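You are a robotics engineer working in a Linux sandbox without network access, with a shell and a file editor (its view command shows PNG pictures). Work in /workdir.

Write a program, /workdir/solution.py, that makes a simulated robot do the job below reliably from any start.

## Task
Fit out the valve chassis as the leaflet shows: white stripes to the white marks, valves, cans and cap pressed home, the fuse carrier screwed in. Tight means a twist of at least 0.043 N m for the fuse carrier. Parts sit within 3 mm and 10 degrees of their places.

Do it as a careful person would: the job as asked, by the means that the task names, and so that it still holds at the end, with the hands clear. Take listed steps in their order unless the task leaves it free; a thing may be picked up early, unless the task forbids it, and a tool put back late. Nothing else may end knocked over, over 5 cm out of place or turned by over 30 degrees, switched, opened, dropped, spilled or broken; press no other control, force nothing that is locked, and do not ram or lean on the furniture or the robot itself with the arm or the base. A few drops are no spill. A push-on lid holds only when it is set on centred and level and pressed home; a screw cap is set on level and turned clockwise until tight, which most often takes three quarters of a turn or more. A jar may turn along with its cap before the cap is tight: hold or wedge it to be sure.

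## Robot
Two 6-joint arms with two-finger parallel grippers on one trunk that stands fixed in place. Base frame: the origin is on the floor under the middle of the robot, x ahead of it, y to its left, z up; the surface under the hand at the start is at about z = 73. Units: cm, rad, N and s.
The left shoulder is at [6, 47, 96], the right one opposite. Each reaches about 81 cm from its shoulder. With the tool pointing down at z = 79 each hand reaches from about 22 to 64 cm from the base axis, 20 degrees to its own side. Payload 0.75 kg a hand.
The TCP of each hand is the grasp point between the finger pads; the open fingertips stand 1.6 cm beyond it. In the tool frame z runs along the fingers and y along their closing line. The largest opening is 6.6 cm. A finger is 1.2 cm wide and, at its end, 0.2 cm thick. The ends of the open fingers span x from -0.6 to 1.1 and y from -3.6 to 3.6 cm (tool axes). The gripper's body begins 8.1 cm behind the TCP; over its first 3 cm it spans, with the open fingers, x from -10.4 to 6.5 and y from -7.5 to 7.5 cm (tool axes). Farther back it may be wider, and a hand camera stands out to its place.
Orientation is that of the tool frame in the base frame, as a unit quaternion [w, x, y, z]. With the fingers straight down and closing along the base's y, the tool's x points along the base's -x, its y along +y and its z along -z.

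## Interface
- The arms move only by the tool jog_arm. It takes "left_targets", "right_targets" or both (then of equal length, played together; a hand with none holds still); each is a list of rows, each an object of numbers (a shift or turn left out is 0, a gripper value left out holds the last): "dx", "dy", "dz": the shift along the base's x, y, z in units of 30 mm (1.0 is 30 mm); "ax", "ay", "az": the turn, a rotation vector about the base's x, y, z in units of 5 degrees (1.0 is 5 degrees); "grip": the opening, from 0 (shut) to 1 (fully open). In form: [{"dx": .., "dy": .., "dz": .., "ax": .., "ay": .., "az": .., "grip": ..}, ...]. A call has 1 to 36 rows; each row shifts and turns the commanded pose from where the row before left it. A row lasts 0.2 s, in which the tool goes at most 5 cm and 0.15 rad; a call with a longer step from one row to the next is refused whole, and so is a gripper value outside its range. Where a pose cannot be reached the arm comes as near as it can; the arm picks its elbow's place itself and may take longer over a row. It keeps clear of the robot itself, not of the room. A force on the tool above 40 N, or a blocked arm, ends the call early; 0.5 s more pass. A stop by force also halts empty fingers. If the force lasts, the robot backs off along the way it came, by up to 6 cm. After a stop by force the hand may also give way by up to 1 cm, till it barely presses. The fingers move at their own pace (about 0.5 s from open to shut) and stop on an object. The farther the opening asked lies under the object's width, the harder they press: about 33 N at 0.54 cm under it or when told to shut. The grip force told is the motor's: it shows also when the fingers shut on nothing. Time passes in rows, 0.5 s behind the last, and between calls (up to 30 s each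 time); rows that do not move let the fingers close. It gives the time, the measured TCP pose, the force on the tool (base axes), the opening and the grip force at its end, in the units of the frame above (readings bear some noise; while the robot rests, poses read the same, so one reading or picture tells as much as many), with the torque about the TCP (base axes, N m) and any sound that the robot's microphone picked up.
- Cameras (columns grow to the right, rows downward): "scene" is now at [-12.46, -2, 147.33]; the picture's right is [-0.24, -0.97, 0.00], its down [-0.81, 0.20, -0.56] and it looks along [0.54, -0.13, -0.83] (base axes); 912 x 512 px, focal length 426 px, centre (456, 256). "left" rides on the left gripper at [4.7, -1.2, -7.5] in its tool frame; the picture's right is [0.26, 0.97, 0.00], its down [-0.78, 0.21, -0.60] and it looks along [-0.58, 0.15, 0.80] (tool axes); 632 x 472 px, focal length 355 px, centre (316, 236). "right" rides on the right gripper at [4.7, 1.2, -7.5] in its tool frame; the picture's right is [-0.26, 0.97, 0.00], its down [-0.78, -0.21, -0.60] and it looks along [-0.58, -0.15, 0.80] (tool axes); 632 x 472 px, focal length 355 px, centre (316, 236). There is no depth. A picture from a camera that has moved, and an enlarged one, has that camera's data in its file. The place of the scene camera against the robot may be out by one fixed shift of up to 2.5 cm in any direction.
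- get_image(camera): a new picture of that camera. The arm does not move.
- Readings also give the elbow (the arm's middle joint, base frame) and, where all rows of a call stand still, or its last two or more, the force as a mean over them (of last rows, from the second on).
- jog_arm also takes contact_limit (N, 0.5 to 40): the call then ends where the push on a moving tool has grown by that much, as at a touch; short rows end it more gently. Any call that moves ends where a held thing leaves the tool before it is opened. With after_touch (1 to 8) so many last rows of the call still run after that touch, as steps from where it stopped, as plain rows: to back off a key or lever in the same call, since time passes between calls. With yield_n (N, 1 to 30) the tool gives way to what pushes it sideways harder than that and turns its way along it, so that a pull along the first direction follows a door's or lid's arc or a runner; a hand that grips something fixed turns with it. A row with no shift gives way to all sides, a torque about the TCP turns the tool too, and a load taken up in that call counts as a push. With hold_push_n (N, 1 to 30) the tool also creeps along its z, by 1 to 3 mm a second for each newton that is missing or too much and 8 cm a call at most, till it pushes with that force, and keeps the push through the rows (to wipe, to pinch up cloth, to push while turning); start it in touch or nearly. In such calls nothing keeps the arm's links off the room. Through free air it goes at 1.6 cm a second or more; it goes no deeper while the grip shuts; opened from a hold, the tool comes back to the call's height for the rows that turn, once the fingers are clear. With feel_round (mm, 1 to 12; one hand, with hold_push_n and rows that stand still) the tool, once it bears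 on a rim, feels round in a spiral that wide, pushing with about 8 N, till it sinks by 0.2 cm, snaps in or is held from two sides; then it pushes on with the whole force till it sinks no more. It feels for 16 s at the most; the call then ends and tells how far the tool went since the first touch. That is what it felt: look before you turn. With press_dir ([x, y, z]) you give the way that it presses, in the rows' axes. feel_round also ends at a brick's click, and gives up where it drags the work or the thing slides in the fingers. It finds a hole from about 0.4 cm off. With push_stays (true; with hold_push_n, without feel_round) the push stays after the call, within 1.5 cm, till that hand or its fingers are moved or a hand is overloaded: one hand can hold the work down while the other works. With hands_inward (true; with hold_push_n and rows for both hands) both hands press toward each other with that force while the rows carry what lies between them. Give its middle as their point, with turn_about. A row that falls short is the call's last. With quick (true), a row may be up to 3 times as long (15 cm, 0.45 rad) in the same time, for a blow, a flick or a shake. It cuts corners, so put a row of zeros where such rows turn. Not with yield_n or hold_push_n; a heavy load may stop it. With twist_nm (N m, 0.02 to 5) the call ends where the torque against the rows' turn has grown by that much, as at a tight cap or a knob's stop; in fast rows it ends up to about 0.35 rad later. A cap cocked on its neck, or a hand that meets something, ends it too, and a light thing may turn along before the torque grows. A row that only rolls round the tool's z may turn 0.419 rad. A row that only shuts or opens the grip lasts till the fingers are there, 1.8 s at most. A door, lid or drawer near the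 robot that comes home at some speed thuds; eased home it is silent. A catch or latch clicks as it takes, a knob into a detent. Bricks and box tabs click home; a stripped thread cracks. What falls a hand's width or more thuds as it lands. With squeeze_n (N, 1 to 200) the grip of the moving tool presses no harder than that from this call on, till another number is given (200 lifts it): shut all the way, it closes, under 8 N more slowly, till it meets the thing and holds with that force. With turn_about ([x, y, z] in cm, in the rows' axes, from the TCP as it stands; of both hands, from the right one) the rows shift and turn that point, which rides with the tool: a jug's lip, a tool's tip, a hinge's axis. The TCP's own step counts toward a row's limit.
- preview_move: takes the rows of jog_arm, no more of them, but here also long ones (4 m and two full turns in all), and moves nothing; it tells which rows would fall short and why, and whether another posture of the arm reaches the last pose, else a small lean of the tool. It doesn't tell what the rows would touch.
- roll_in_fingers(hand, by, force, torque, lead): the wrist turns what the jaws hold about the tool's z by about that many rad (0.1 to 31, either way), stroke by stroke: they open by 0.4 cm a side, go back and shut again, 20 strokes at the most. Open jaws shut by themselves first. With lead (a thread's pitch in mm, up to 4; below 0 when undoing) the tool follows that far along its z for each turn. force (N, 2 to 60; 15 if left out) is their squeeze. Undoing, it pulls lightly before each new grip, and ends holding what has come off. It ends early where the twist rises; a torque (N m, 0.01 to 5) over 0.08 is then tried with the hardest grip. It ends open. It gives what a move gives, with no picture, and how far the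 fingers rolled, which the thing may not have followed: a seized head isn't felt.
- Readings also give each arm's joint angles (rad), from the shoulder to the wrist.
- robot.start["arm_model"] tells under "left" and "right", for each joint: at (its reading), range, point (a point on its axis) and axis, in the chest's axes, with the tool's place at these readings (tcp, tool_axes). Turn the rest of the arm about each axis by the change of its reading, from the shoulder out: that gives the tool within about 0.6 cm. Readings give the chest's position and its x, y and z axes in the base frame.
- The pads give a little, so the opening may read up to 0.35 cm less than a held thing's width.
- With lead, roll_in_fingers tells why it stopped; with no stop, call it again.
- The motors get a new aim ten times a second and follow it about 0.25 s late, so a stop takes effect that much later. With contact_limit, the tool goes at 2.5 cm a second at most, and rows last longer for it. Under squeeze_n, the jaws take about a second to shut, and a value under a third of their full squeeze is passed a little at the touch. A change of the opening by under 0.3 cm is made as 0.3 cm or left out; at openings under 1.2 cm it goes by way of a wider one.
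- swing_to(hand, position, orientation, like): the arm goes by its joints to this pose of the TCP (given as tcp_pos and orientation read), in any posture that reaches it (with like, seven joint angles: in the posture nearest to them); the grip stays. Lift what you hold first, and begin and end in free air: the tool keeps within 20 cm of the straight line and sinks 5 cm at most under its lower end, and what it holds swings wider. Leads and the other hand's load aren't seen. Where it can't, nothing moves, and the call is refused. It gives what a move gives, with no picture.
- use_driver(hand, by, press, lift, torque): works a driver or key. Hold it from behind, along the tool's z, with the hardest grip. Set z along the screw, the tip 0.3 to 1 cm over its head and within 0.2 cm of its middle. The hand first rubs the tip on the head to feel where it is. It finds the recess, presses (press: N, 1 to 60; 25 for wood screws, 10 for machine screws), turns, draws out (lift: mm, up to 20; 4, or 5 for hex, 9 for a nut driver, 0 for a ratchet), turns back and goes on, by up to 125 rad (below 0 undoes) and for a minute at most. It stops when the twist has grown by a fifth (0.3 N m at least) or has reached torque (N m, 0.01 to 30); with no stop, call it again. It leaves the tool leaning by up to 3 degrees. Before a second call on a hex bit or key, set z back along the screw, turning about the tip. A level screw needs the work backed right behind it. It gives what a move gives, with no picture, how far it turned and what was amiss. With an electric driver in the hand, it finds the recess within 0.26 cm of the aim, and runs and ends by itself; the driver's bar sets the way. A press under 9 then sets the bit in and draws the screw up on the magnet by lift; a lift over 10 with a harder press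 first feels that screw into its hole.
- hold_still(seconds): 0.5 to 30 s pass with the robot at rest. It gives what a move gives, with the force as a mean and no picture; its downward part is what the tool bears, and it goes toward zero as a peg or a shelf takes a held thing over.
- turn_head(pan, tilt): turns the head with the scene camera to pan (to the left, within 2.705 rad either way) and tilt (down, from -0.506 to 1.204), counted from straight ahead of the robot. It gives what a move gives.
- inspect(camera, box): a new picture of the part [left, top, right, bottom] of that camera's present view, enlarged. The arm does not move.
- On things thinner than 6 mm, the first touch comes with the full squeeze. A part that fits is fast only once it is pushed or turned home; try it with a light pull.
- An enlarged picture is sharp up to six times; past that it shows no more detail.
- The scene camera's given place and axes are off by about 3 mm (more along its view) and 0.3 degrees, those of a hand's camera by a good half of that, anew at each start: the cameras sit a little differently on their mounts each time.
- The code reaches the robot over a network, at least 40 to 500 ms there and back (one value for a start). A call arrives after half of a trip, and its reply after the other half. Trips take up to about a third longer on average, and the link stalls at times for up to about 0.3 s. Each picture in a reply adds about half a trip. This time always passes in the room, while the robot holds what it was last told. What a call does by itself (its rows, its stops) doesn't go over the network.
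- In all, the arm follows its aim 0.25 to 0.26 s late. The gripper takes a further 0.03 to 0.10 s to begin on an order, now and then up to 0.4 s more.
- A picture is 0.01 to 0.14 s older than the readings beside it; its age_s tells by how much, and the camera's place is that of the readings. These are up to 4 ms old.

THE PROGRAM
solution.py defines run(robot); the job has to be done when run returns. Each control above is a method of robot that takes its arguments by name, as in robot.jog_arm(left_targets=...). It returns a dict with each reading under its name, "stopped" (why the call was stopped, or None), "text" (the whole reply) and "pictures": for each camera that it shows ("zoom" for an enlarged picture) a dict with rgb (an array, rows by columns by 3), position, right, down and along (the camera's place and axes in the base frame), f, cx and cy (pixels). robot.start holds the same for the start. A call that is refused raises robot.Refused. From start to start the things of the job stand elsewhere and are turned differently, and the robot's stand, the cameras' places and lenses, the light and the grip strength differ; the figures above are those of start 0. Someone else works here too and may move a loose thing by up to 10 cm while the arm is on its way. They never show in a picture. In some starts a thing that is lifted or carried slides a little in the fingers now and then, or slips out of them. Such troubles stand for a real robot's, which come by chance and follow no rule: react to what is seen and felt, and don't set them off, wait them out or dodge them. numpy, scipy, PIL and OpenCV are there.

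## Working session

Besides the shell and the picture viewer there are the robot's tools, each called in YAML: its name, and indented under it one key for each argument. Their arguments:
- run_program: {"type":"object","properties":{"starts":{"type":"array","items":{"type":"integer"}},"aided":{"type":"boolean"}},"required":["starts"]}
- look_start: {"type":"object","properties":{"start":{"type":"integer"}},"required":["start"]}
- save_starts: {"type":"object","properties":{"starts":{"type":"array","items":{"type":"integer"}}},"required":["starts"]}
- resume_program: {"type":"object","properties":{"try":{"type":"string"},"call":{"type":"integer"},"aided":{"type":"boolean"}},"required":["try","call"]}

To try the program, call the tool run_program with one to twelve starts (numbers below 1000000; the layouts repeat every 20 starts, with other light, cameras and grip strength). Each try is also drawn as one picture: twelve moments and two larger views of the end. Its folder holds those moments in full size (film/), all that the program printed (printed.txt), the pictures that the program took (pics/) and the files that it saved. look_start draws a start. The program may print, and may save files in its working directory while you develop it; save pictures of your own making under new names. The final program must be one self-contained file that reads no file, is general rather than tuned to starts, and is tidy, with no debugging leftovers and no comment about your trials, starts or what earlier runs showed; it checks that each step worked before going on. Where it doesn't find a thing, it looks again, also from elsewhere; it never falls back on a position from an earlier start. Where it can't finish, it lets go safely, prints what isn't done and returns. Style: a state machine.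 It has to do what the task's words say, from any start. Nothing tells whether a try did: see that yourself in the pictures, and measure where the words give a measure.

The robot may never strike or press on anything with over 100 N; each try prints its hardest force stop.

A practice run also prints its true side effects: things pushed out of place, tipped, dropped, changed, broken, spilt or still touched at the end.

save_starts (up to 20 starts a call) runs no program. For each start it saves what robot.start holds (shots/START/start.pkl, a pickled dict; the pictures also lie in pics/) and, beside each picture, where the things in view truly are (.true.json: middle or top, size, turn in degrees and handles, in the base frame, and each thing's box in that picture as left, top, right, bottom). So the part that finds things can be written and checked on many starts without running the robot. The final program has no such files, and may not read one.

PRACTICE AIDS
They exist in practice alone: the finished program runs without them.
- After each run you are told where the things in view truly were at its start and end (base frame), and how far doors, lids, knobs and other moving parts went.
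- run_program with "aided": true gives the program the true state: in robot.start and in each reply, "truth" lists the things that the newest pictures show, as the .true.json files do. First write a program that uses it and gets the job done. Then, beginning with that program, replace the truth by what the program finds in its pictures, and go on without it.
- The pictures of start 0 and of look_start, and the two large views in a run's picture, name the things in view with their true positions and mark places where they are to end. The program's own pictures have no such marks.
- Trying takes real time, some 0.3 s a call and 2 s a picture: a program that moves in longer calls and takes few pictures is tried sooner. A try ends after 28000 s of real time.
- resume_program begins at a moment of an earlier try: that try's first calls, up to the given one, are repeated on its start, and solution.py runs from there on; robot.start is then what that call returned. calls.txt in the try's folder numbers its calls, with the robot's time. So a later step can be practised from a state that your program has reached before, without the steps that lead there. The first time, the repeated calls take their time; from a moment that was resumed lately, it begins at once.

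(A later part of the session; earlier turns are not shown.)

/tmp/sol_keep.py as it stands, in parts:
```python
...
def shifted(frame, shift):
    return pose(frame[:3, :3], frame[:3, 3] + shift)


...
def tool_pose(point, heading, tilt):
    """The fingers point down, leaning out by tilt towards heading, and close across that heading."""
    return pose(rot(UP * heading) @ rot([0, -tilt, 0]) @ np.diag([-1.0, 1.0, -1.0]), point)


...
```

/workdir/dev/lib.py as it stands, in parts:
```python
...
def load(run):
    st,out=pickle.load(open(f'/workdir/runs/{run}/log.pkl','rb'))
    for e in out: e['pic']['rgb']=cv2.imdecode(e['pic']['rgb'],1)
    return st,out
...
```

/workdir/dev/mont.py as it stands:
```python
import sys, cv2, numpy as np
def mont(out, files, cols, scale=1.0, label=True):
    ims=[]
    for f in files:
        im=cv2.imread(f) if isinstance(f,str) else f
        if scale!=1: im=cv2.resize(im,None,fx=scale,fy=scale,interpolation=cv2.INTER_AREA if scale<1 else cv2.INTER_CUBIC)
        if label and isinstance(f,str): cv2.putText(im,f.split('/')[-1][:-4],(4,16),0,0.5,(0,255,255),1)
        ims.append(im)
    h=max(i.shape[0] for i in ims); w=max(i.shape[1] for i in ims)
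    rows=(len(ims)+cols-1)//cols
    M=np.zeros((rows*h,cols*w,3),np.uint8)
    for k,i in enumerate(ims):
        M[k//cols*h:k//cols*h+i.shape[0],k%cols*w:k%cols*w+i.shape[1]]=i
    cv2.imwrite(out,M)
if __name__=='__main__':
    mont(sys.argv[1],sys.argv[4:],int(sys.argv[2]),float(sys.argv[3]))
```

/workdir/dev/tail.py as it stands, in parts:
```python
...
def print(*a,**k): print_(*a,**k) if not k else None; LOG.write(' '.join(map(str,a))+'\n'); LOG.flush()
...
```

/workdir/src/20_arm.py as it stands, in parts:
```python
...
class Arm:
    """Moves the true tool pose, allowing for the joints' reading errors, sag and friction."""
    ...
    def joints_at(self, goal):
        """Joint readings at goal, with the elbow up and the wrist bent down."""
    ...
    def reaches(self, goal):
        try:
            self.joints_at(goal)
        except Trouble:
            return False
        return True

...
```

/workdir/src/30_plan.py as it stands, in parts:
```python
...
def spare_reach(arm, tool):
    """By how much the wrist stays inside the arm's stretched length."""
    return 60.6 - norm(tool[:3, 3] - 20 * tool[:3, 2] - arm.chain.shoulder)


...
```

run_program:
  starts: [60,61,63,64,67,68,71,72,74,75,76,79]
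  aided: false

```text
start 60: the program ran to its end; ended at 978 s after 573 calls; force stops 0; side effects: none; picture: runs/023_start60/film.png
truly, at the start (base frame, cm): fuse carrier middle [57.3, -25.7, 75.3], turned 57.0 degrees; black valve middle [64.6, 18.2, 79.2], turned -103.0 degrees; green valve middle [61.2, 24.1, 78.4], turned -43.0 degrees; plug-in capacitor middle [62.7, -29.3, 78.3], turned -88.0 degrees; white top cap middle [61.3, 30.1, 73.8], turned 121.0 degrees; red valve middle [51.6, 17.7, 77.6], turned -63.0 degrees; red valve middle [54.6, 23.8, 77.6], turned -128.0 degrees; red valve middle [58.1, 18.0, 77.6], turned -78.0 degrees; screening can middle [48.4, -27.1, 77.7], turned 57.0 degrees; screening can middle [54.0, -30.8, 77.7], turned 57.0 degrees; screening can middle [59.6, -34.4, 77.7], turned 57.0 degrees; brown valve middle [51.8, -22.2, 78.1], turned -153.0 degrees; valve chassis middle [52.3, -3.0, 76.7], turned -90.0 degrees; small valve stand middle [55.6, -28.2, 74.2], turned -123.0 degrees; valve stand middle [58.0, 21.0, 74.2], turned -88.0 degrees
truly, at the end (base frame, cm): fuse carrier middle [52.1, -9.6, 78.2], turned -6.0 degrees; black valve middle [56.5, 6.8, 81.8], turned -90.0 degrees; green valve middle [56.5, 0.6, 80.9], turned -91.0 degrees; plug-in capacitor middle [56.5, -5.6, 80.8], turned -88.0 degrees; white top cap middle [56.5, 6.8, 87.1], turned 119.0 degrees; red valve middle [48.3, -5.6, 80.1], turned -90.0 degrees; red valve middle [48.3, 0.6, 80.1], turned -90.0 degrees; red valve middle [48.3, 6.8, 80.1], turned -91.0 degrees; screening can middle [48.3, 6.8, 80.3], turned 104.0 degrees; screening can middle [48.3, 0.6, 80.3], turned 114.0 degrees; screening can middle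 [48.3, -5.6, 80.3], turned 87.0 degrees; brown valve middle [48.3, -12.2, 80.6], turned -90.0 degrees; scrap tray middle [51.8, 49.0, 74.2], turned -90.0 degrees; new winding middle [47.8, 61.0, 74.7], turned 90.0 degrees; small valve stand middle [55.7, -28.2, 74.2], turned -123.0 degrees; burnt winding middle [57.8, 61.0, 74.7], turned 90.0 degrees

start 61: the program ran to its end; ended at 963 s after 569 calls; force stops 0; side effects: none; picture: runs/023_start61/film.png
truly, at the start (base frame, cm): fuse carrier middle [53.9, -25.8, 75.3], turned 98.0 degrees; black valve middle [55.9, 16.0, 79.2], turned -106.0 degrees; green valve middle [52.7, 22.1, 78.4], turned -46.0 degrees; plug-in capacitor middle [60.3, -24.9, 78.3], turned -47.0 degrees; white top cap middle [52.3, 29.8, 73.8], turned 100.0 degrees; red valve middle [42.9, 16.1, 77.6], turned -66.0 degrees; red valve middle [46.1, 22.1, 77.6], turned -131.0 degrees; red valve middle [49.4, 16.1, 77.6], turned -81.0 degrees; screening can middle [48.0, -32.6, 77.7], turned 98.0 degrees; screening can middle [54.6, -31.7, 77.7], turned 98.0 degrees; screening can middle [61.3, -30.9, 77.7], turned 98.0 degrees; brown valve middle [47.4, -26.6, 78.1], turned -112.0 degrees; small valve stand middle [54.2, -28.8, 74.2], turned -82.0 degrees; valve chassis middle [52.3, -3.0, 76.7], turned -90.0 degrees; valve stand middle [49.4, 19.1, 74.2], turned -91.0 degrees
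truly, at the end (base frame, cm): fuse carrier middle [52.0, -9.6, 78.2], turned 42.0 degrees; black valve middle [56.5, 6.8, 81.8], turned -91.0 degrees; green valve middle [56.5, 0.6, 80.9], turned -89.0 degrees; plug-in capacitor middle [56.4, -5.6, 80.8], turned -91.0 degrees; white top cap middle [56.5, 6.8, 87.1], turned 108.0 degrees; red valve middle [48.2, -5.6, 80.1], turned -91.0 degrees; red valve middle [48.3, 0.6, 80.1], turned -90.0 degrees; red valve middle [48.3, 6.8, 80.1], turned -90.0 degrees; screening can middle [48.3, 6.8, 80.3], turned 120.0 degrees; screening can middle [48.3, 0.6, 80.3], turned 144.0 degrees; screening can middle [48.2, -5.6, 80.3], turned 128.0 degrees; brown valve middle [48.2, -12.2, 80.6], turned -90.0 degrees; scrap tray middle [51.8, 49.0, 74.2], turned -90.0 degrees; new winding middle [47.8, 61.0, 74.7], turned 90.0 degrees; small valve stand middle [54.2, -28.8, 74.2], turned -83.0 degrees; valve stand middle [49.4, 19.1, 74.2], turned -90.0 degrees
Setback: the jaws missed the white cap.

start 63: the program ran to its end; ended at 920 s after 543 calls; force stops 0; side effects: none; picture: runs/023_start63/film.png
truly, at the start (base frame, cm): fuse carrier middle [50.9, -25.4, 75.3], turned 67.0 degrees; black valve middle [63.9, 15.6, 79.2], turned -101.0 degrees; green valve middle [60.3, 21.4, 78.4], turned -41.0 degrees; plug-in capacitor middle [56.9, -27.9, 78.3], turned -78.0 degrees; white top cap middle [60.6, 30.9, 73.8], turned 109.0 degrees; red valve middle [50.9, 14.8, 77.6], turned -61.0 degrees; red valve middle [53.7, 21.0, 77.6], turned -126.0 degrees; red valve middle [57.4, 15.2, 77.6], turned -76.0 degrees; screening can middle [42.4, -28.3, 77.7], turned 67.0 degrees; screening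 can middle [48.6, -30.9, 77.7], turned 67.0 degrees; screening can middle [54.8, -33.5, 77.7], turned 67.0 degrees; brown valve middle [44.9, -22.9, 78.1], turned -143.0 degrees; small valve stand middle [49.7, -28.1, 74.2], turned -113.0 degrees; new winding middle [47.8, 61.0, 74.7], turned 90.0 degrees; transformer frame middle [50.8, 78.0, 78.3], turned -90.0 degrees; burnt winding middle [57.8, 61.0, 74.7], turned 90.0 degrees
truly, at the end (base frame, cm): fuse carrier middle [52.1, -9.6, 78.2], turned 40.0 degrees; black valve middle [56.5, 6.8, 81.8], turned -90.0 degrees; green valve middle [56.5, 0.6, 80.9], turned -91.0 degrees; plug-in capacitor middle [56.5, -5.6, 80.8], turned -90.0 degrees; white top cap middle [56.5, 6.8, 87.1], turned 86.0 degrees; red valve middle [48.3, -5.6, 80.1], turned -91.0 degrees; red valve middle [48.3, 0.6, 80.1], turned -90.0 degrees; red valve middle [48.3, 6.8, 80.1], turned -90.0 degrees; screening can middle [48.3, 6.8, 80.3], turned 121.0 degrees; screening can middle [48.3, 0.6, 80.3], turned 114.0 degrees; screening can middle [48.3, -5.6, 80.3], turned 94.0 degrees; brown valve middle [48.3, -12.2, 80.6], turned -89.0 degrees; scrap tray middle [51.8, 49.0, 74.2], turned -90.0 degrees; small valve stand middle [49.9, -28.0, 74.2], turned -113.0 degrees; new winding middle [47.8, 61.0, 74.7], turned 90.0 degrees; burnt winding middle [57.8, 61.0, 74.7], turned 90.0 degrees

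start 64: the program ran to its end; ended at 975 s after 535 calls; force stops 0; side effects: none; picture: runs/023_start64/film.png
truly, at the start (base frame, cm): fuse carrier middle [44.0, -25.4, 75.3], turned 60.0 degrees; black valve middle [60.9, 15.2, 79.2], turned -111.0 degrees; green valve middle [58.3, 21.5, 78.4], turned -51.0 degrees; plug-in capacitor middle [49.6, -28.7, 78.3], turned -85.0 degrees; white top cap middle [41.1, 23.5, 73.8], turned 101.0 degrees; red valve middle [48.0, 16.5, 77.6], turned -71.0 degrees; red valve middle [51.8, 22.2, 77.6], turned -136.0 degrees; red valve middle [54.5, 15.9, 77.6], turned -86.0 degrees; screening can middle [35.2, -27.3, 77.7], turned 60.0 degrees; screening can middle [41.0, -30.6, 77.7], turned 60.0 degrees; screening can middle [46.8, -34.0, 77.7], turned 60.0 degrees; brown valve middle [38.4, -22.2, 78.1], turned -150.0 degrees; small valve stand middle [42.5, -28.0, 74.2], turned -120.0 degrees; valve chassis middle [52.3, -3.0, 76.7], turned -90.0 degrees; valve stand middle [54.8, 18.9, 74.2], turned -96.0 degrees
truly, at the end (base frame, cm): fuse carrier middle [52.1, -9.6, 78.2], turned 8.0 degrees; black valve middle [56.5, 6.8, 81.8], turned -90.0 degrees; green valve middle [56.5, 0.6, 80.9], turned -91.0 degrees; plug-in capacitor middle [56.5, -5.6, 80.8], turned -90.0 degrees; white top cap middle [56.5, 6.8, 87.1], turned 96.0 degrees; red valve middle [48.3, -5.6, 80.1], turned -90.0 degrees; red valve middle [48.3, 0.6, 80.1], turned -89.0 degrees; red valve middle [48.3, 6.8, 80.1], turned -90.0 degrees; screening can middle [48.3, 6.8, 80.3], turned 101.0 degrees; screening can middle [48.3, 0.6, 80.3], turned 133.0 degrees; screening can middle [48.3, -5.6, 80.3], turned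 86.0 degrees; brown valve middle [48.3, -12.2, 80.6], turned -90.0 degrees; small valve stand middle [42.5, -28.0, 74.2], turned -120.0 degrees; scrap tray middle [51.8, 49.0, 74.2], turned -90.0 degrees; new winding middle [47.8, 61.0, 74.7], turned 90.0 degrees; burnt winding middle [57.8, 61.0, 74.7], turned 90.0 degrees

start 67: the program ran to its end; ended at 933 s after 510 calls; force stops 0; side effects: none; picture: runs/023_start67/film.png
truly, at the start (base frame, cm): fuse carrier middle [50.3, -25.9, 75.3], turned 75.0 degrees; black valve middle [57.4, 17.1, 79.2], turned -98.0 degrees; green valve middle [53.5, 22.6, 78.4], turned -38.0 degrees; plug-in capacitor middle [56.6, -27.6, 78.3], turned -70.0 degrees; white top cap middle [57.6, 33.9, 73.8], turned 115.0 degrees; red valve middle [44.5, 15.4, 77.6], turned -58.0 degrees; red valve middle [46.9, 21.8, 77.6], turned -123.0 degrees; red valve middle [51.0, 16.3, 77.6], turned -73.0 degrees; screening can middle [42.3, -30.0, 77.7], turned 75.0 degrees; screening can middle [48.8, -31.7, 77.7], turned 75.0 degrees; screening can middle [55.3, -33.4, 77.7], turned 75.0 degrees; brown valve middle [44.0, -24.3, 78.1], turned -135.0 degrees; small valve stand middle [49.6, -28.8, 74.2], turned -105.0 degrees; valve chassis middle [52.3, -3.0, 76.7], turned -90.0 degrees; valve stand middle [50.6, 19.2, 74.2], turned -83.0 degrees
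truly, at the end (base frame, cm): fuse carrier middle [52.1, -9.6, 78.2], turned 20.0 degrees; black valve middle [56.5, 6.8, 81.8], turned -90.0 degrees; green valve middle [56.5, 0.6, 80.9], turned -90.0 degrees; plug-in capacitor middle [56.5, -5.6, 80.8], turned -92.0 degrees; white top cap middle [56.5, 6.8, 87.1], turned 90.0 degrees; red valve middle [48.3, -5.6, 80.1], turned -91.0 degrees; red valve middle [48.3, 0.6, 80.1], turned -91.0 degrees; red valve middle [48.3, 6.8, 80.1], turned -90.0 degrees; screening can middle [48.3, 6.8, 80.3], turned 132.0 degrees; screening can middle [48.3, 0.6, 80.3], turned 116.0 degrees; screening can middle [48.3, -5.6, 80.3], turned 119.0 degrees; brown valve middle [48.3, -12.2, 80.6], turned -89.0 degrees; scrap tray middle [51.8, 49.0, 74.2], turned -90.0 degrees; small valve stand middle [49.6, -28.8, 74.2], turned -105.0 degrees; new winding middle [47.8, 61.0, 74.7], turned 90.0 degrees; valve stand middle [50.6, 19.3, 74.2], turned -83.0 degrees

start 68: the program ran to its end; ended at 1211 s after 578 calls; force stops 0; side effects: none; picture: runs/023_start68/film.png
truly, at the start (base frame, cm): fuse carrier middle [52.6, -24.8, 75.3], turned 63.0 degrees; black valve middle [64.8, 15.5, 79.2], turned -112.0 degrees; green valve middle [62.3, 21.8, 78.4], turned -52.0 degrees; plug-in capacitor middle [58.4, -27.8, 78.3], turned -82.0 degrees; white top cap middle [57.1, 33.6, 73.8], turned 86.0 degrees; red valve middle [51.9, 16.9, 77.6], turned -72.0 degrees; red valve middle [55.8, 22.5, 77.6], turned -137.0 degrees; red valve middle [58.3, 16.2, 77.6], turned -87.0 degrees; screening can middle [43.9, -27.2, 77.7], turned 63.0 degrees; screening can middle [49.9, -30.2, 77.7], turned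 63.0 degrees; screening can middle [55.9, -33.2, 77.7], turned 63.0 degrees; brown valve middle [46.8, -21.9, 78.1], turned -147.0 degrees; small valve stand middle [51.3, -27.5, 74.2], turned -117.0 degrees; valve chassis middle [52.3, -3.0, 76.7], turned -90.0 degrees
truly, at the end (base frame, cm): fuse carrier middle [52.1, -9.6, 78.2], turned 37.0 degrees; black valve middle [56.5, 6.8, 81.8], turned -90.0 degrees; green valve middle [56.5, 0.6, 80.9], turned -90.0 degrees; plug-in capacitor middle [56.5, -5.6, 80.8], turned -91.0 degrees; white top cap middle [56.5, 6.8, 87.1], turned 62.0 degrees; red valve middle [48.3, -5.6, 80.1], turned -90.0 degrees; red valve middle [48.3, 0.6, 80.1], turned -90.0 degrees; red valve middle [48.3, 6.8, 80.1], turned -91.0 degrees; screening can middle [48.3, 6.8, 80.3], turned 114.0 degrees; screening can middle [48.3, 0.6, 80.3], turned 118.0 degrees; screening can middle [48.3, -5.6, 80.3], turned 91.0 degrees; brown valve middle [48.3, -12.2, 80.6], turned -90.0 degrees; scrap tray middle [51.8, 49.0, 74.2], turned -90.0 degrees; new winding middle [47.8, 61.0, 74.7], turned 90.0 degrees; small valve stand middle [51.3, -27.5, 74.2], turned -117.0 degrees; valve stand middle [58.6, 19.2, 74.2], turned -97.0 degrees

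start 71: the program ran to its end; ended at 973 s after 524 calls; force stops 0; side effects: none; picture: runs/023_start71/film.png
truly, at the start (base frame, cm): fuse carrier middle [51.6, -23.3, 75.3], turned 103.0 degrees; black valve middle [51.5, 18.6, 79.2], turned -102.0 degrees; green valve middle [48.0, 24.4, 78.4], turned -42.0 degrees; plug-in capacitor middle [57.9, -21.8, 78.3], turned -42.0 degrees; white top cap middle [50.3, 32.1, 73.8], turned 95.0 degrees; red valve middle [38.5, 18.0, 77.6], turned -62.0 degrees; red valve middle [41.4, 24.1, 77.6], turned -127.0 degrees; red valve middle [45.0, 18.3, 77.6], turned -77.0 degrees; screening can middle [46.4, -30.7, 77.7], turned 103.0 degrees; screening can middle [53.0, -29.2, 77.7], turned 103.0 degrees; screening can middle [59.5, -27.6, 77.7], turned 103.0 degrees; brown valve middle [45.2, -24.8, 78.1], turned -107.0 degrees; small valve stand middle [52.3, -26.2, 74.2], turned -77.0 degrees; valve chassis middle [52.3, -3.0, 76.7], turned -90.0 degrees; valve stand middle [44.8, 21.3, 74.2], turned -87.0 degrees; leaflet middle [76.5, -15.2, 86.3], turned -86.0 degrees
truly, at the end (base frame, cm): fuse carrier middle [52.1, -9.6, 78.2], turned 24.0 degrees; black valve middle [56.5, 6.8, 81.8], turned -90.0 degrees; green valve middle [56.5, 0.6, 80.9], turned -90.0 degrees; plug-in capacitor middle [56.5, -5.6, 80.8], turned -90.0 degrees; white top cap middle [56.5, 6.8, 87.1], turned 75.0 degrees; red valve middle [48.3, -5.6, 80.1], turned -90.0 degrees; red valve middle [48.3, 0.6, 80.1], turned -91.0 degrees; red valve middle [48.3, 6.8, 80.1], turned -91.0 degrees; screening can middle [48.3, 6.8, 80.3], turned 121.0 degrees; screening can middle [48.3, 0.6, 80.3], turned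 172.0 degrees; screening can middle [48.3, -5.6, 80.3], turned 126.0 degrees; brown valve middle [48.3, -12.2, 80.6], turned -89.0 degrees; scrap tray middle [51.8, 49.0, 74.2], turned -90.0 degrees; new winding middle [47.8, 61.0, 74.7], turned 90.0 degrees; valve stand middle [45.0, 21.2, 74.2], turned -87.0 degrees; small valve stand middle [52.3, -26.2, 74.2], turned -77.0 degrees

start 72: the program ran to its end; ended at 953 s after 548 calls; force stops 0; side effects: none; picture: runs/023_start72/film.png
truly, at the start (base frame, cm): fuse carrier middle [51.7, -23.8, 75.3], turned 107.0 degrees; black valve middle [53.2, 14.9, 79.2], turned -112.0 degrees; green valve middle [50.7, 21.2, 78.4], turned -52.0 degrees; plug-in capacitor middle [57.9, -21.9, 78.3], turned -38.0 degrees; white top cap middle [41.6, 31.3, 73.8], turned 108.0 degrees; red valve middle [40.3, 16.4, 77.6], turned -72.0 degrees; red valve middle [44.2, 22.0, 77.6], turned -137.0 degrees; red valve middle [46.7, 15.7, 77.6], turned -87.0 degrees; screening can middle [47.1, -31.5, 77.7], turned 107.0 degrees; screening can middle [53.5, -29.6, 77.7], turned 107.0 degrees; screening can middle [59.9, -27.6, 77.7], turned 107.0 degrees; brown valve middle [45.5, -25.7, 78.1], turned -103.0 degrees; valve chassis middle [52.3, -3.0, 76.7], turned -90.0 degrees; small valve stand middle [52.6, -26.7, 74.2], turned -73.0 degrees; valve stand middle [47.1, 18.6, 74.2], turned -97.0 degrees
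truly, at the end (base frame, cm): fuse carrier middle [52.1, -9.6, 78.2], turned 35.0 degrees; black valve middle [56.5, 6.8, 81.8], turned -90.0 degrees; green valve middle [56.5, 0.6, 80.9], turned -90.0 degrees; plug-in capacitor middle [56.5, -5.6, 80.8], turned -89.0 degrees; white top cap middle [56.5, 6.8, 87.1], turned 113.0 degrees; red valve middle [48.3, -5.6, 80.1], turned -90.0 degrees; red valve middle [48.3, 0.6, 80.1], turned -90.0 degrees; red valve middle [48.3, 6.8, 80.1], turned -90.0 degrees; screening can middle [48.3, 6.8, 80.3], turned 130.0 degrees; screening can middle [48.3, 0.6, 80.3], turned 174.0 degrees; screening can middle [48.3, -5.6, 80.3], turned 132.0 degrees; brown valve middle [48.3, -12.2, 80.6], turned -89.0 degrees; scrap tray middle [51.8, 49.0, 74.2], turned -90.0 degrees; new winding middle [47.8, 61.0, 74.7], turned 90.0 degrees; small valve stand middle [52.6, -26.6, 74.2], turned -73.0 degrees; valve stand middle [47.4, 18.5, 74.2], turned -96.0 degrees

start 74: the program ran to its end; ended at 1130 s after 553 calls; force stops 0; side effects: none; picture: runs/023_start74/film.png
truly, at the start (base frame, cm): fuse carrier middle [52.5, -24.6, 75.3], turned 102.0 degrees; black valve middle [64.1, 16.6, 79.2], turned -113.0 degrees; green valve middle [61.8, 23.0, 78.4], turned -53.0 degrees; plug-in capacitor middle [58.8, -23.3, 78.3], turned -43.0 degrees; white top cap middle [43.4, 28.2, 73.8], turned 128.0 degrees; red valve middle [51.3, 18.4, 77.6], turned -73.0 degrees; red valve middle [55.3, 23.9, 77.6], turned -138.0 degrees; red valve middle [57.7, 17.5, 77.6], turned -88.0 degrees; screening can middle [47.1, -31.8, 77.7], turned 102.0 degrees; screening can middle [53.7, -30.5, 77.7], turned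 102.0 degrees; screening can middle [60.2, -29.1, 77.7], turned 102.0 degrees; brown valve middle [46.1, -25.9, 78.1], turned -108.0 degrees; new winding middle [47.8, 61.0, 74.7], turned 90.0 degrees; small valve stand middle [53.1, -27.5, 74.2], turned -78.0 degrees; transformer frame middle [50.8, 78.0, 78.3], turned -90.0 degrees; burnt winding middle [57.8, 61.0, 74.7], turned 90.0 degrees
truly, at the end (base frame, cm): fuse carrier middle [52.1, -9.6, 78.2], turned -108.0 degrees; black valve middle [56.5, 6.8, 81.8], turned -90.0 degrees; green valve middle [56.5, 0.6, 80.9], turned -90.0 degrees; plug-in capacitor middle [56.5, -5.6, 80.8], turned -90.0 degrees; white top cap middle [56.5, 6.8, 87.1], turned 136.0 degrees; red valve middle [48.3, -5.6, 80.1], turned -91.0 degrees; red valve middle [48.3, 0.6, 80.1], turned -91.0 degrees; red valve middle [48.3, 6.8, 80.1], turned -90.0 degrees; screening can middle [48.3, 6.8, 80.3], turned 124.0 degrees; screening can middle [48.3, 0.6, 80.3], turned 172.0 degrees; screening can middle [48.3, -5.6, 80.3], turned 122.0 degrees; brown valve middle [48.3, -12.2, 80.6], turned -90.0 degrees; scrap tray middle [51.8, 49.0, 74.2], turned -90.0 degrees; new winding middle [47.8, 61.0, 74.7], turned 90.0 degrees; small valve stand middle [53.0, -27.5, 74.2], turned -78.0 degrees; burnt winding middle [57.8, 61.0, 74.7], turned 90.0 degrees

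start 75: the program ran to its end; ended at 1010 s after 536 calls; force stops 0; side effects: none; picture: runs/023_start75/film.png
truly, at the start (base frame, cm): fuse carrier middle [55.8, -26.2, 75.3], turned 78.0 degrees; black valve middle [60.4, 17.3, 79.2], turned -96.0 degrees; green valve middle [56.3, 22.7, 78.4], turned -36.0 degrees; plug-in capacitor middle [62.2, -27.6, 78.3], turned -67.0 degrees; white top cap middle [38.2, 28.1, 73.8], turned 113.0 degrees; red valve middle [47.6, 15.2, 77.6], turned -56.0 degrees; red valve middle [49.8, 21.6, 77.6], turned -121.0 degrees; red valve middle [54.0, 16.2, 77.6], turned -71.0 degrees; screening can middle [48.0, -30.7, 77.7], turned 78.0 degrees; screening can middle [54.5, -32.1, 77.7], turned 78.0 degrees; screening can middle [61.1, -33.5, 77.7], turned 78.0 degrees; brown valve middle [49.5, -24.8, 78.1], turned -132.0 degrees; small valve stand middle [55.2, -29.2, 74.2], turned -102.0 degrees; valve chassis middle [52.3, -3.0, 76.7], turned -90.0 degrees; valve stand middle [53.5, 19.2, 74.2], turned -81.0 degrees
truly, at the end (base frame, cm): fuse carrier middle [52.1, -9.6, 78.2], turned 30.0 degrees; black valve middle [56.5, 6.8, 81.8], turned -88.0 degrees; green valve middle [56.5, 0.6, 80.9], turned -89.0 degrees; plug-in capacitor middle [56.5, -5.6, 80.8], turned -91.0 degrees; white top cap middle [56.5, 6.8, 87.1], turned 135.0 degrees; red valve middle [48.3, -5.6, 80.1], turned -90.0 degrees; red valve middle [48.3, 0.6, 80.1], turned -91.0 degrees; red valve middle [48.3, 6.8, 80.1], turned -90.0 degrees; screening can middle [48.3, 6.8, 80.3], turned 100.0 degrees; screening can middle [48.3, 0.6, 80.3], turned 133.0 degrees; screening can middle [48.3, -5.6, 80.3],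 turned 108.0 degrees; brown valve middle [48.3, -12.2, 80.6], turned -89.0 degrees; scrap tray middle [51.8, 49.0, 74.2], turned -90.0 degrees; new winding middle [47.8, 61.0, 74.7], turned 90.0 degrees; small valve stand middle [55.2, -29.2, 74.2], turned -102.0 degrees; valve stand middle [53.5, 19.2, 74.2], turned -81.0 degrees

start 76: the program ran to its end; ended at 1034 s after 522 calls; force stops 0; side effects: none; picture: runs/023_start76/film.png
truly, at the start (base frame, cm): fuse carrier middle [54.9, -26.8, 75.3], turned 64.0 degrees; black valve middle [61.8, 15.0, 79.2], turned -108.0 degrees; green valve middle [58.9, 21.2, 78.4], turned -48.0 degrees; plug-in capacitor middle [60.7, -29.6, 78.3], turned -81.0 degrees; white top cap middle [38.4, 31.6, 73.8], turned 52.0 degrees; red valve middle [48.8, 15.7, 77.6], turned -68.0 degrees; red valve middle [52.3, 21.5, 77.6], turned -133.0 degrees; red valve middle [55.3, 15.4, 77.6], turned -83.0 degrees; screening can middle [46.3, -29.3, 77.7], turned 64.0 degrees; screening can middle [52.3, -32.2, 77.7], turned 64.0 degrees; screening can middle [58.3, -35.1, 77.7], turned 64.0 degrees; brown valve middle [49.0, -24.0, 78.1], turned -146.0 degrees; small valve stand middle [53.6, -29.5, 74.2], turned -116.0 degrees; valve chassis middle [52.3, -3.0, 76.7], turned -90.0 degrees; valve stand middle [55.4, 18.4, 74.2], turned -93.0 degrees
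truly, at the end (base frame, cm): fuse carrier middle [52.1, -9.6, 78.2], turned 0.0 degrees; black valve middle [56.5, 6.8, 81.8], turned -89.0 degrees; green valve middle [56.5, 0.6, 80.9], turned -91.0 degrees; plug-in capacitor middle [56.5, -5.6, 80.8], turned -90.0 degrees; white top cap middle [56.5, 6.8, 87.1], turned 73.0 degrees; red valve middle [48.3, -5.6, 80.1], turned -90.0 degrees; red valve middle [48.3, 0.6, 80.1], turned -90.0 degrees; red valve middle [48.3, 6.8, 80.1], turned -90.0 degrees; screening can middle [48.3, 6.8, 80.3], turned 131.0 degrees; screening can middle [48.3, 0.6, 80.3], turned 117.0 degrees; screening can middle [48.3, -5.6, 80.3], turned 98.0 degrees; brown valve middle [48.3, -12.2, 80.6], turned -89.0 degrees; scrap tray middle [51.8, 49.0, 74.2], turned -90.0 degrees; new winding middle [47.8, 61.0, 74.7], turned 90.0 degrees; small valve stand middle [53.6, -29.5, 74.2], turned -115.0 degrees; burnt winding middle [57.8, 61.0, 74.7], turned 90.0 degrees

start 79: the program ran to its end; ended at 969 s after 526 calls; force stops 0; side effects: none; picture: runs/023_start79/film.png
truly, at the start (base frame, cm): fuse carrier middle [51.8, -26.2, 75.3], turned 70.0 degrees; black valve middle [68.3, 16.6, 79.2], turned -107.0 degrees; green valve middle [65.3, 22.7, 78.4], turned -47.0 degrees; plug-in capacitor middle [57.9, -28.4, 78.3], turned -75.0 degrees; white top cap middle [44.2, 33.3, 73.8], turned 117.0 degrees; red valve middle [55.3, 17.1, 77.6], turned -67.0 degrees; red valve middle [58.7, 23.0, 77.6], turned -132.0 degrees; red valve middle [61.8, 16.9, 77.6], turned -82.0 degrees; screening can middle [43.4, -29.5, 77.7], turned 70.0 degrees; screening can middle [49.7, -31.8, 77.7], turned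 70.0 degrees; screening can middle [56.0, -34.1, 77.7], turned 70.0 degrees; brown valve middle [45.7, -23.9, 78.1], turned -140.0 degrees; small valve stand middle [50.8, -29.0, 74.2], turned -110.0 degrees; valve chassis middle [52.3, -3.0, 76.7], turned -90.0 degrees
truly, at the end (base frame, cm): fuse carrier middle [52.2, -9.6, 78.2], turned -34.0 degrees; black valve middle [56.6, 6.8, 81.8], turned -90.0 degrees; green valve middle [56.6, 0.6, 80.9], turned -91.0 degrees; plug-in capacitor middle [56.6, -5.6, 80.8], turned -89.0 degrees; white top cap middle [56.6, 6.8, 87.1], turned 98.0 degrees; red valve middle [48.4, -5.6, 80.1], turned -90.0 degrees; red valve middle [48.4, 0.6, 80.1], turned -90.0 degrees; red valve middle [48.4, 6.8, 80.1], turned -90.0 degrees; screening can middle [48.4, 6.8, 80.3], turned 125.0 degrees; screening can middle [48.4, 0.6, 80.3], turned 121.0 degrees; screening can middle [48.4, -5.6, 80.3], turned 98.0 degrees; brown valve middle [48.3, -12.2, 80.6], turned -88.0 degrees; scrap tray middle [51.8, 49.0, 74.2], turned -90.0 degrees; small valve stand middle [50.7, -29.0, 74.2], turned -110.0 degrees; new winding middle [47.8, 61.0, 74.7], turned 90.0 degrees; valve stand middle [61.9, 19.9, 74.2], turned -92.0 degrees
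Setback: a pose is out of the left arm's reach.
```

```bash
cd /workdir; cp -r src bak/src_023; for s in 60 61 63 64 67 68 71 72 74 75 76 79; do echo -n "$s: strokes $(grep -c 'roll 2.40' runs/023_start$s/log.txt) | "; grep "roll 0.04" runs/023_start$s/log.txt | awk '{printf "%s ",$NF}'; echo "| aligns $(grep -c '^align' runs/023_start$s/log.txt) press_top $(grep -c '^press_top' runs/023_start$s/log.txt)"; done; grep -h "heard" runs/023_*/log.txt | sed 's/.*heard/heard/' | sort | uniq -c; grep -B7 -A16 Setback runs/023_start61/log.txt; grep -B9 -A16 Setback runs/023_start79/log.txt
```

```text
60: strokes 6 | -0.12 -0.17 -0.15 -0.14 -0.11 -0.09 -0.08 | aligns 13 press_top 3
61: strokes 6 | -0.06 -0.21 -0.20 -0.19 -0.20 -0.19 -0.17 | aligns 12 press_top 3
63: strokes 6 | -0.06 -0.08 -0.16 -0.08 -0.10 -0.12 -0.14 | aligns 12 press_top 3
64: strokes 6 | -0.10 -0.11 -0.10 -0.16 -0.14 -0.11 -0.11 | aligns 12 press_top 3
67: strokes 6 | -0.08 -0.07 -0.06 -0.10 -0.14 -0.07 -0.08 -0.12 | aligns 12 press_top 2
68: strokes 6 | -0.08 -0.09 -0.11 -0.14 -0.09 -0.12 -0.13 | aligns 12 press_top 4
71: strokes 6 | -0.07 -0.10 -0.05 -0.15 -0.23 -0.17 -0.21 | aligns 12 press_top 3
72: strokes 6 | -0.07 -0.05 -0.10 -0.13 -0.16 -0.22 -0.14 | aligns 12 press_top 3
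74: strokes 7 | -0.13 -0.17 -0.14 -0.10 -0.10 -0.08 -0.12 -0.10 -0.07 -0.09 -0.13 | aligns 12 press_top 3
75: strokes 6 | -0.08 -0.01 -0.05 -0.08 -0.09 -0.05 -0.07 -0.09 -0.13 -0.18 -0.17 | aligns 12 press_top 2
76: strokes 6 | -0.12 -0.21 -0.18 -0.27 -0.20 -0.17 -0.18 | aligns 12 press_top 3
79: strokes 6 | -0.10 -0.18 -0.24 -0.12 -0.14 -0.16 -0.12 | aligns 13 press_top 2
    132 heard: snap
   let_go [-0.14 -0.13 -0.09] F was [-0 1 3] 
withdraw black valve #213 t=387 [55.45 7.17 82.72] F [0 -0 1] op 4.03
approach white cap #214 t=389 [55.58 7.24 89.46] F [3 -2 -1] op 4.03
   plan 0.20 grip 2.2 h-20 t20 h-39 t20
   close  [0.78, 0.76] moved [-0.06 0.02 -0.01] [0.0 -0.0 -0.0] 
take white cap #216 t=394 [48.76 31.22 83.00] F [1 -0 -1] op 3.13
   settle 1 [-0.05 -0.05 0.06] [-1 -0 -1]
Setback: the jaws missed the white cap.
recover white cap #221 t=402 [51.14 30.20 75.27] F [-0 -0 -1] op 0.0
survey white cap #224 t=408 [51.29 30.18 89.89] F [0 0 -0] op 2.6
   find chassis 0.95 [51.44 -2.56 76.42] 0
   find leaflet 0.92 [73.13 -9.70 73.00] 0
   find left stand 0.94 [48.46 19.49 73.00] -0
   find right stand 0.85 [53.57 -28.26 73.00] 8
   find white cap 0.70 [44.54 31.20 73.00] -0
approach white cap #227 t=412 [33.80 42.07 97.79] F [-0 0 0] op 2.6
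   plan 0.24 grip 2.2 h-42 t20 h-39 t20
   close  [0.74, 0.74] moved [-0.01 -0.03 0.00] [0.0 0.0 -0.0] 
take white cap #229 t=420 [42.67 33.05 82.77] F [2 -0 -2] op 3.09
   settle 1 [-0.01 0.04 0.04] [0 0 -0]
align white cap #236 t=435 [55.28 7.11 90.98] F [-4 4 -1] op 1.65
   held  [0.65, 0.74] moved [0.02 -0.09 -0.30] [-0.2 -0.2 -0.0] 
   chassis  [0.82] [0.03 0.07 -0.11] -0.1 
insert white cap #237 t=435 [55.23 7.10 91.06] F [-4 4 -1] op 1.65
push_home green valve #156 t=321 [56.77 0.23 82.35] F [-9 8 6] op 2.81
    ! 160 jog_arm  heard: snap
   bear 4 [-0.14 0.09 -0.11] [2 -1 23] True
   let_go [0.15 0.25 0.01] F was [-3 2 3] 
withdraw green valve #163 t=331 [56.81 0.54 82.18] F [-2 1 1] op 3.8
approach black valve #164 t=333 [56.95 0.65 87.75] F [4 -4 -0] op 3.8
   plan 1.53 grip 6.6 h-24 t30 h-7 t30
   close  [0.8, 0.72] moved [0.11 0.06 -0.05] [0.0 -0.0 1.5] 
take black valve #166 t=337 [64.92 18.00 87.86] F [-1 0 0] op 4.49
Setback: a pose is out of the left arm's reach.
recover black valve #168 t=342 [68.00 16.44 81.65] F [-4 1 0] op 4.49
survey black valve #170 t=348 [68.12 16.50 94.80] F [-3 1 -0] op 4.49
   find chassis 0.95 [52.43 -3.35 76.42] -1
   find leaflet 1.00 [74.15 -3.68 73.00] -1
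   find left stand 0.87 [62.26 19.39 73.00] -3
   find right stand 0.93 [50.53 -29.30 73.00] -21
   find white cap 0.65 [44.81 33.02 73.00] -0
approach black valve #173 t=354 [33.79 42.05 97.77] F [-1 -0 -0] op 4.49
   plan 1.67 grip 6.6 h-23 t35 h-7 t35
   close  [0.8, 0.75] moved [-0.18 0.20 -0.12] [0.1 0.0 -1.0] 
take black valve #175 t=363 [64.28 17.87 87.25] F [-1 0 -1] op 4.49
   settle 3 [-0.03 -0.02 0.07] [-1 1 1]
align black valve #184 t=382 [56.74 6.14 86.21] F [-2 2 -0] op 3.04
   held  [0.83, 0.76] moved [0.04 -0.07 0.05] [0.2 0.1 1.5] 
   chassis  [0.93] [-0.06 0.12 -0.04] -0.2 
insert black valve #185 t=382 [56.75 6.20 86.19] F [-2 2 -0] op 3.04
```

View /workdir/runs/023_start61/film.png

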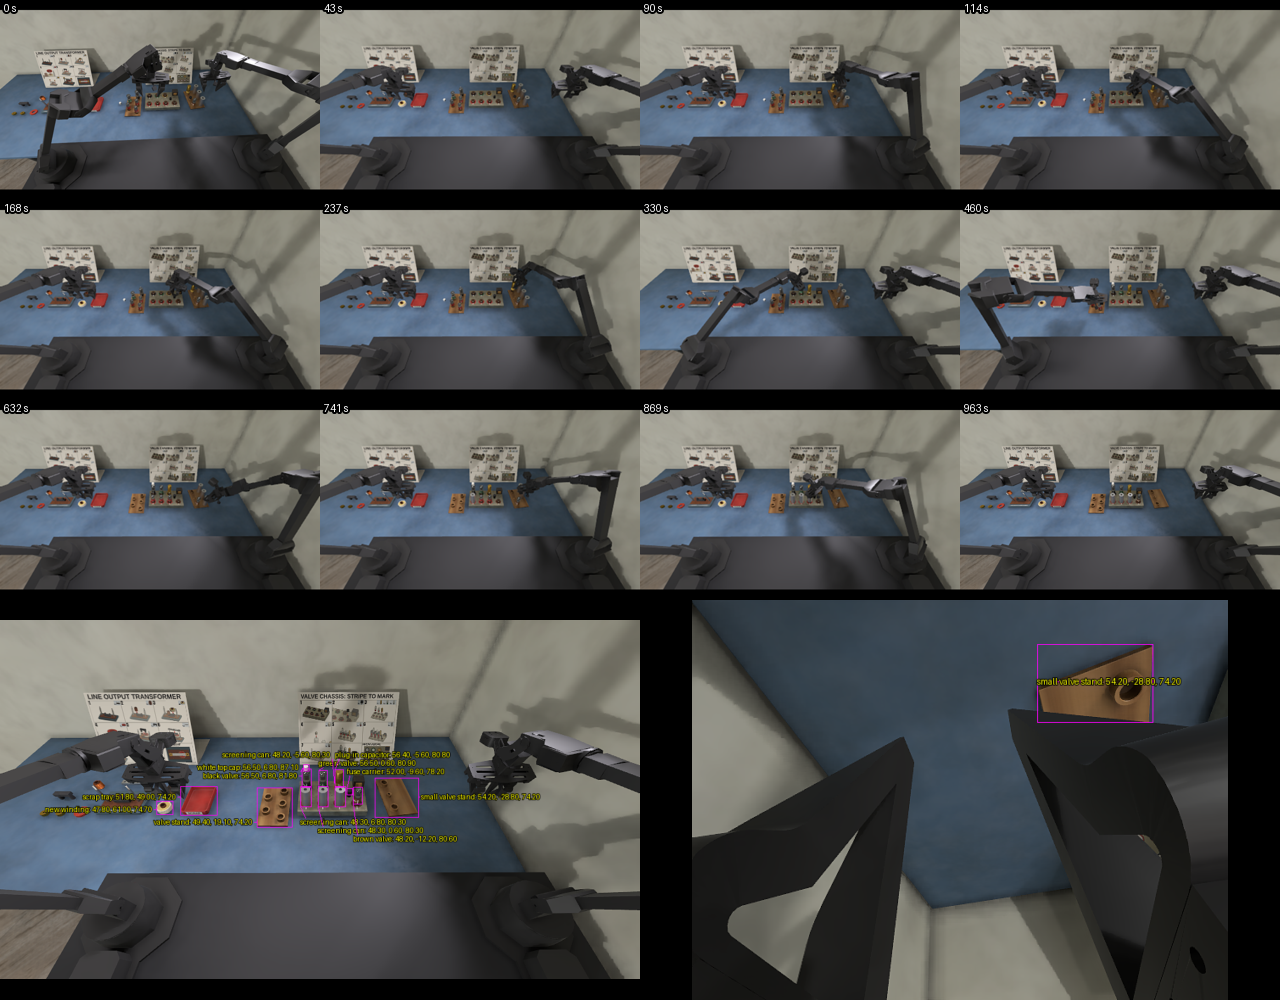

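```bash
cd /workdir && cat > dev/scan.py <<'EOF'
import glob,re,sys,numpy as np
def nums(s): return [np.array(x.replace(',',' ').split(),float) for x in re.findall(r'\[([-\d. ,]*)\]',s)]
for f in sorted(sum([glob.glob(f'/workdir/runs/{r}_*/log.txt') for r in sys.argv[1:]],[])):
    tag=f.split('/')[3]; name=''; last=None
    for l in open(f):
        l=l.rstrip(); w=l.split()
        if not l.startswith(' '): name=l.split('#')[0].strip()
        n=nums(l); why=None
        if w[0]=='held' and (abs(n[1]).max()>.4 or abs(n[2][:2]).max()>2.5 or abs(n[2][2])>6 or n[0].max()<.5): why=1
        if w[0]=='close' and (abs(n[1]).max()>.7 or n[0].min()<.5): why=1
        if w[0]=='chassis' and (abs(n[1]).max()>.35 or n[0].max()<.7): why=1
        if w[0]=='plan' and float(w[1])>5: why=1
        if w[0]=='bear' and (n[1][2]>31 or w[-1]=='False' and name.startswith('press_top')): why=1
        if w[0]=='find' and float(l.split('[')[0].split()[-1])<.55: why=1
        if w[0]=='!' and 'snap' not in l and 'torque grew' not in l: why=1
        if w[0]=='align' and last=='lower' or w[0]=='align' and last=='bear' or w[0] in('Setback:','Not'): why=1
        if why: print(tag,name[:22],'|',l.strip()[:130])
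        last=w[0]
EOF
python3 dev/scan.py 023
```

```text
023_start60 survey | find white cap 0.47 [61.26 29.93 73.00] -0
023_start60 align can | align can #426 t=747 [48.46 0.42 90.49] F [5 4 -0] op 3.26
023_start61 Setback: the jaws miss | Setback: the jaws missed the white cap.
023_start64 align brown valve | held  [0.74, 0.73] moved [-0.07 -0.04 0.16] [0.1 -0.1 8.8]
023_start68 align green valve | held  [0.48, 0.49] moved [0.07 -0.07 0.02] [-0.8 0.6 1.6]
023_start76 align black valve | held  [0.78, 0.78] moved [0.02 -0.01 -0.01] [-0.0 -0.2 6.1]
023_start76 align brown valve | held  [0.71, 0.74] moved [-0.12 -0.02 0.17] [0.5 0.0 -8.1]
023_start79 Setback: a pose is out | Setback: a pose is out of the left arm's reach.
023_start79 align white cap | align white cap #223 t=448 [56.88 6.69 90.63] F [3 -3 -0] op 1.68
```

```bash
cd /workdir && for s in 60 61 63 64 67 68 71 72 74 75 76 79; do echo -n "$s: "; grep "roll 2.40" runs/023_start$s/log.txt | awk '{printf "%s ",$NF}'; echo -n " back: "; grep "roll -2" runs/023_start$s/log.txt | awk '{printf "%s ",$NF}'; grep "torque grew" runs/023_start$s/log.txt | awk '{printf "row %s ",$7}'; echo; done; sed -n 1,400p runs/023_start67/calls.txt | sed -n '78,100p' | cut -c1-200; cat runs/023_start67/printed.txt | head; python3 - <<'EOF'
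import glob,re,collections
D=collections.defaultdict(list)
for f in sorted(glob.glob('/workdir/runs/023_*/log.txt')):
    for l in open(f):
        if not l.startswith(' '): name=l.split('#')[0].strip()
        if l.split()[0]=='bear' and name.startswith(('push_home','press_top')): D[name].append(re.findall(r'\[([-\d. ]*)\]',l)[1].split()[2]+('' if 'True' in l else '-'))
for k,v in D.items(): print(k,' '.join(v))
EOF
```

```text
60: -0.00 -0.02 0.00 -0.03 -0.02 0.11  back: -0.00 0.01 -0.00 -0.03 -0.01 row 12 
61: -0.02 0.00 -0.02 -0.01 -0.03 0.08  back: -0.01 -0.00 0.02 0.02 -0.00 row 4 
63: -0.04 -0.01 -0.02 -0.03 -0.07 0.08  back: -0.00 -0.03 -0.04 0.01 -0.01 row 3 
64: -0.02 -0.01 -0.05 0.00 -0.03 0.10  back: 0.02 0.01 0.01 -0.03 -0.02 row 5 
67: -0.04 0.01 -0.03 -0.01 0.01 0.07  back: 0.01 -0.03 0.02 0.02 0.01 row 4 
68: 0.00 -0.07 -0.01 -0.01 -0.09 0.11  back: 0.03 -0.00 0.01 0.03 0.02 row 3 
71: -0.01 -0.01 0.01 -0.02 0.01 0.08  back: 0.02 0.03 -0.00 -0.00 0.02 row 5 
72: -0.04 -0.02 0.00 -0.01 -0.03 0.10  back: 0.00 0.01 0.01 0.01 0.02 row 4 
74: 0.01 0.02 -0.02 -0.01 -0.02 -0.05 0.12  back: -0.01 -0.01 0.00 -0.01 -0.01 0.00 row 5 
75: -0.04 -0.02 -0.03 -0.01 -0.04 0.08  back: 0.01 -0.03 -0.01 0.01 -0.00 row 3 
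76: -0.03 -0.02 -0.04 -0.03 -0.05 0.10  back: 0.03 -0.01 -0.00 0.01 -0.01 row 10 
79: -0.05 -0.03 -0.04 -0.03 -0.02 0.10  back: 0.02 0.02 -0.01 -0.02 0.00 row 15 
78 166.0 s jog_arm
79 170.3 s jog_arm
80 171.2 s jog_arm
81 175.5 s jog_arm
82 177.0 s jog_arm
83 181.3 s jog_arm
84 182.4 s jog_arm
85 186.7 s jog_arm
86 188.5 s jog_arm
87 190.0 s jog_arm
88 194.3 s jog_arm
89 195.4 s jog_arm
90 199.7 s jog_arm
91 201.3 s jog_arm
92 205.8 s jog_arm
93 206.9 s jog_arm
94 211.2 s jog_arm
95 212.9 s jog_arm
96 214.7 s jog_arm
97 216.0 s jog_arm
98 217.3 s jog_arm
99 218.6 s jog_arm
100 219.9 s jog_arm
push_home capacitor 24 22 19 21 17 16 26 25 24 19 22 18
push_home green valve 18 27 21 20 27 15- 23 22 20 25 23 23
push_home black valve 24 20 22 20 19 22 22 20 22 19 20 21
push_home white cap 9 12 9 11 8 13 14 14 12 11 15 15
push_home red valve 21 23 20 26 22 22 21 21 19 20 19 21 26 20 21 23 21 20 24 22 21 20 20 22 27 19 23 24 20 19 23 25 22 26 22 21
push_home can 15- 14- 14- 14- 16- 14- 14- 15- 14- 14- 14- 14- 18 14- 15- 14- 14- 15- 15- 15- 15- 14- 16- 14- 15- 14- 14- 14- 15- 14- 14- 14- 16- 15 15- 15-
press_top can 23 19 24 24 20 22 24 19 29 24 18 17 16 25 22 18 21 22 16 18 15 21 21 21 22 25 22 25 21 19 24 21 25
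push_home brown valve 21 22 20 22 21 19 19 21 21 25 20 20
press_top green valve 20
```

```bash
cd /workdir && cat > dev/r2.py <<'EOF'
exec(open('/workdir/dev/lib.py').read())
class R: start=pickle.load(open('/workdir/shots/0/start.pkl','rb'))
arm=Arm(R,'left'); c=arm.chain; print(c.shoulder,c.points,c.at)
for z in range(88,122,2):
    best=0
    for r in np.arange(45,62,.1):
        w=c.shoulder*[1,1,0]+[r*math.cos(-.5),r*math.sin(-.5),z]
        t=tool_pose(w,-.5,.5); t=shifted(t,20*t[:3,2])
        if arm.reaches(t): best=(r,spare_reach(arm,t),arm.joints_at(t)[1:3])
    print(z,'%.1f spare %.2f'%best[:2],best[2])
EOF
python3 dev/r2.py
```

```text
[ 6.   46.99 96.  ] [[  6.    46.99  91.19]
 [  6.    46.99  96.  ]
 [ 16.82  32.19 120.48]
 [ 28.57  16.12 122.51]
 [ 34.44   8.09 123.53]
 [ 34.33   8.22 113.06]] [0.94 0.45 1.02 0.   1.69 0.94]
88 56.3 spare 3.73 [1.17 0.9 ]
90 57.3 spare 2.99 [1.17 0.82]
92 58.1 spare 2.36 [1.17 0.75]
94 58.7 spare 1.87 [1.17 0.69]
96 59.2 spare 1.40 [1.16 0.62]
98 59.6 spare 0.97 [1.17 0.55]
100 59.8 spare 0.67 [1.17 0.48]
102 59.9 spare 0.40 [1.17 0.42]
104 59.8 spare 0.27 [1.16 0.37]
106 59.6 spare 0.17 [1.14 0.33]
108 59.3 spare 0.10 [1.13 0.29]
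110 58.9 spare 0.06 [1.11 0.26]
112 58.4 spare 0.05 [1.08 0.24]
114 57.8 spare 0.06 [1.04 0.26]
116 57.1 spare 0.10 [0.99 0.29]
118 56.4 spare 0.06 [0.97 0.26]
120 55.6 spare 0.04 [0.95 0.24]
```

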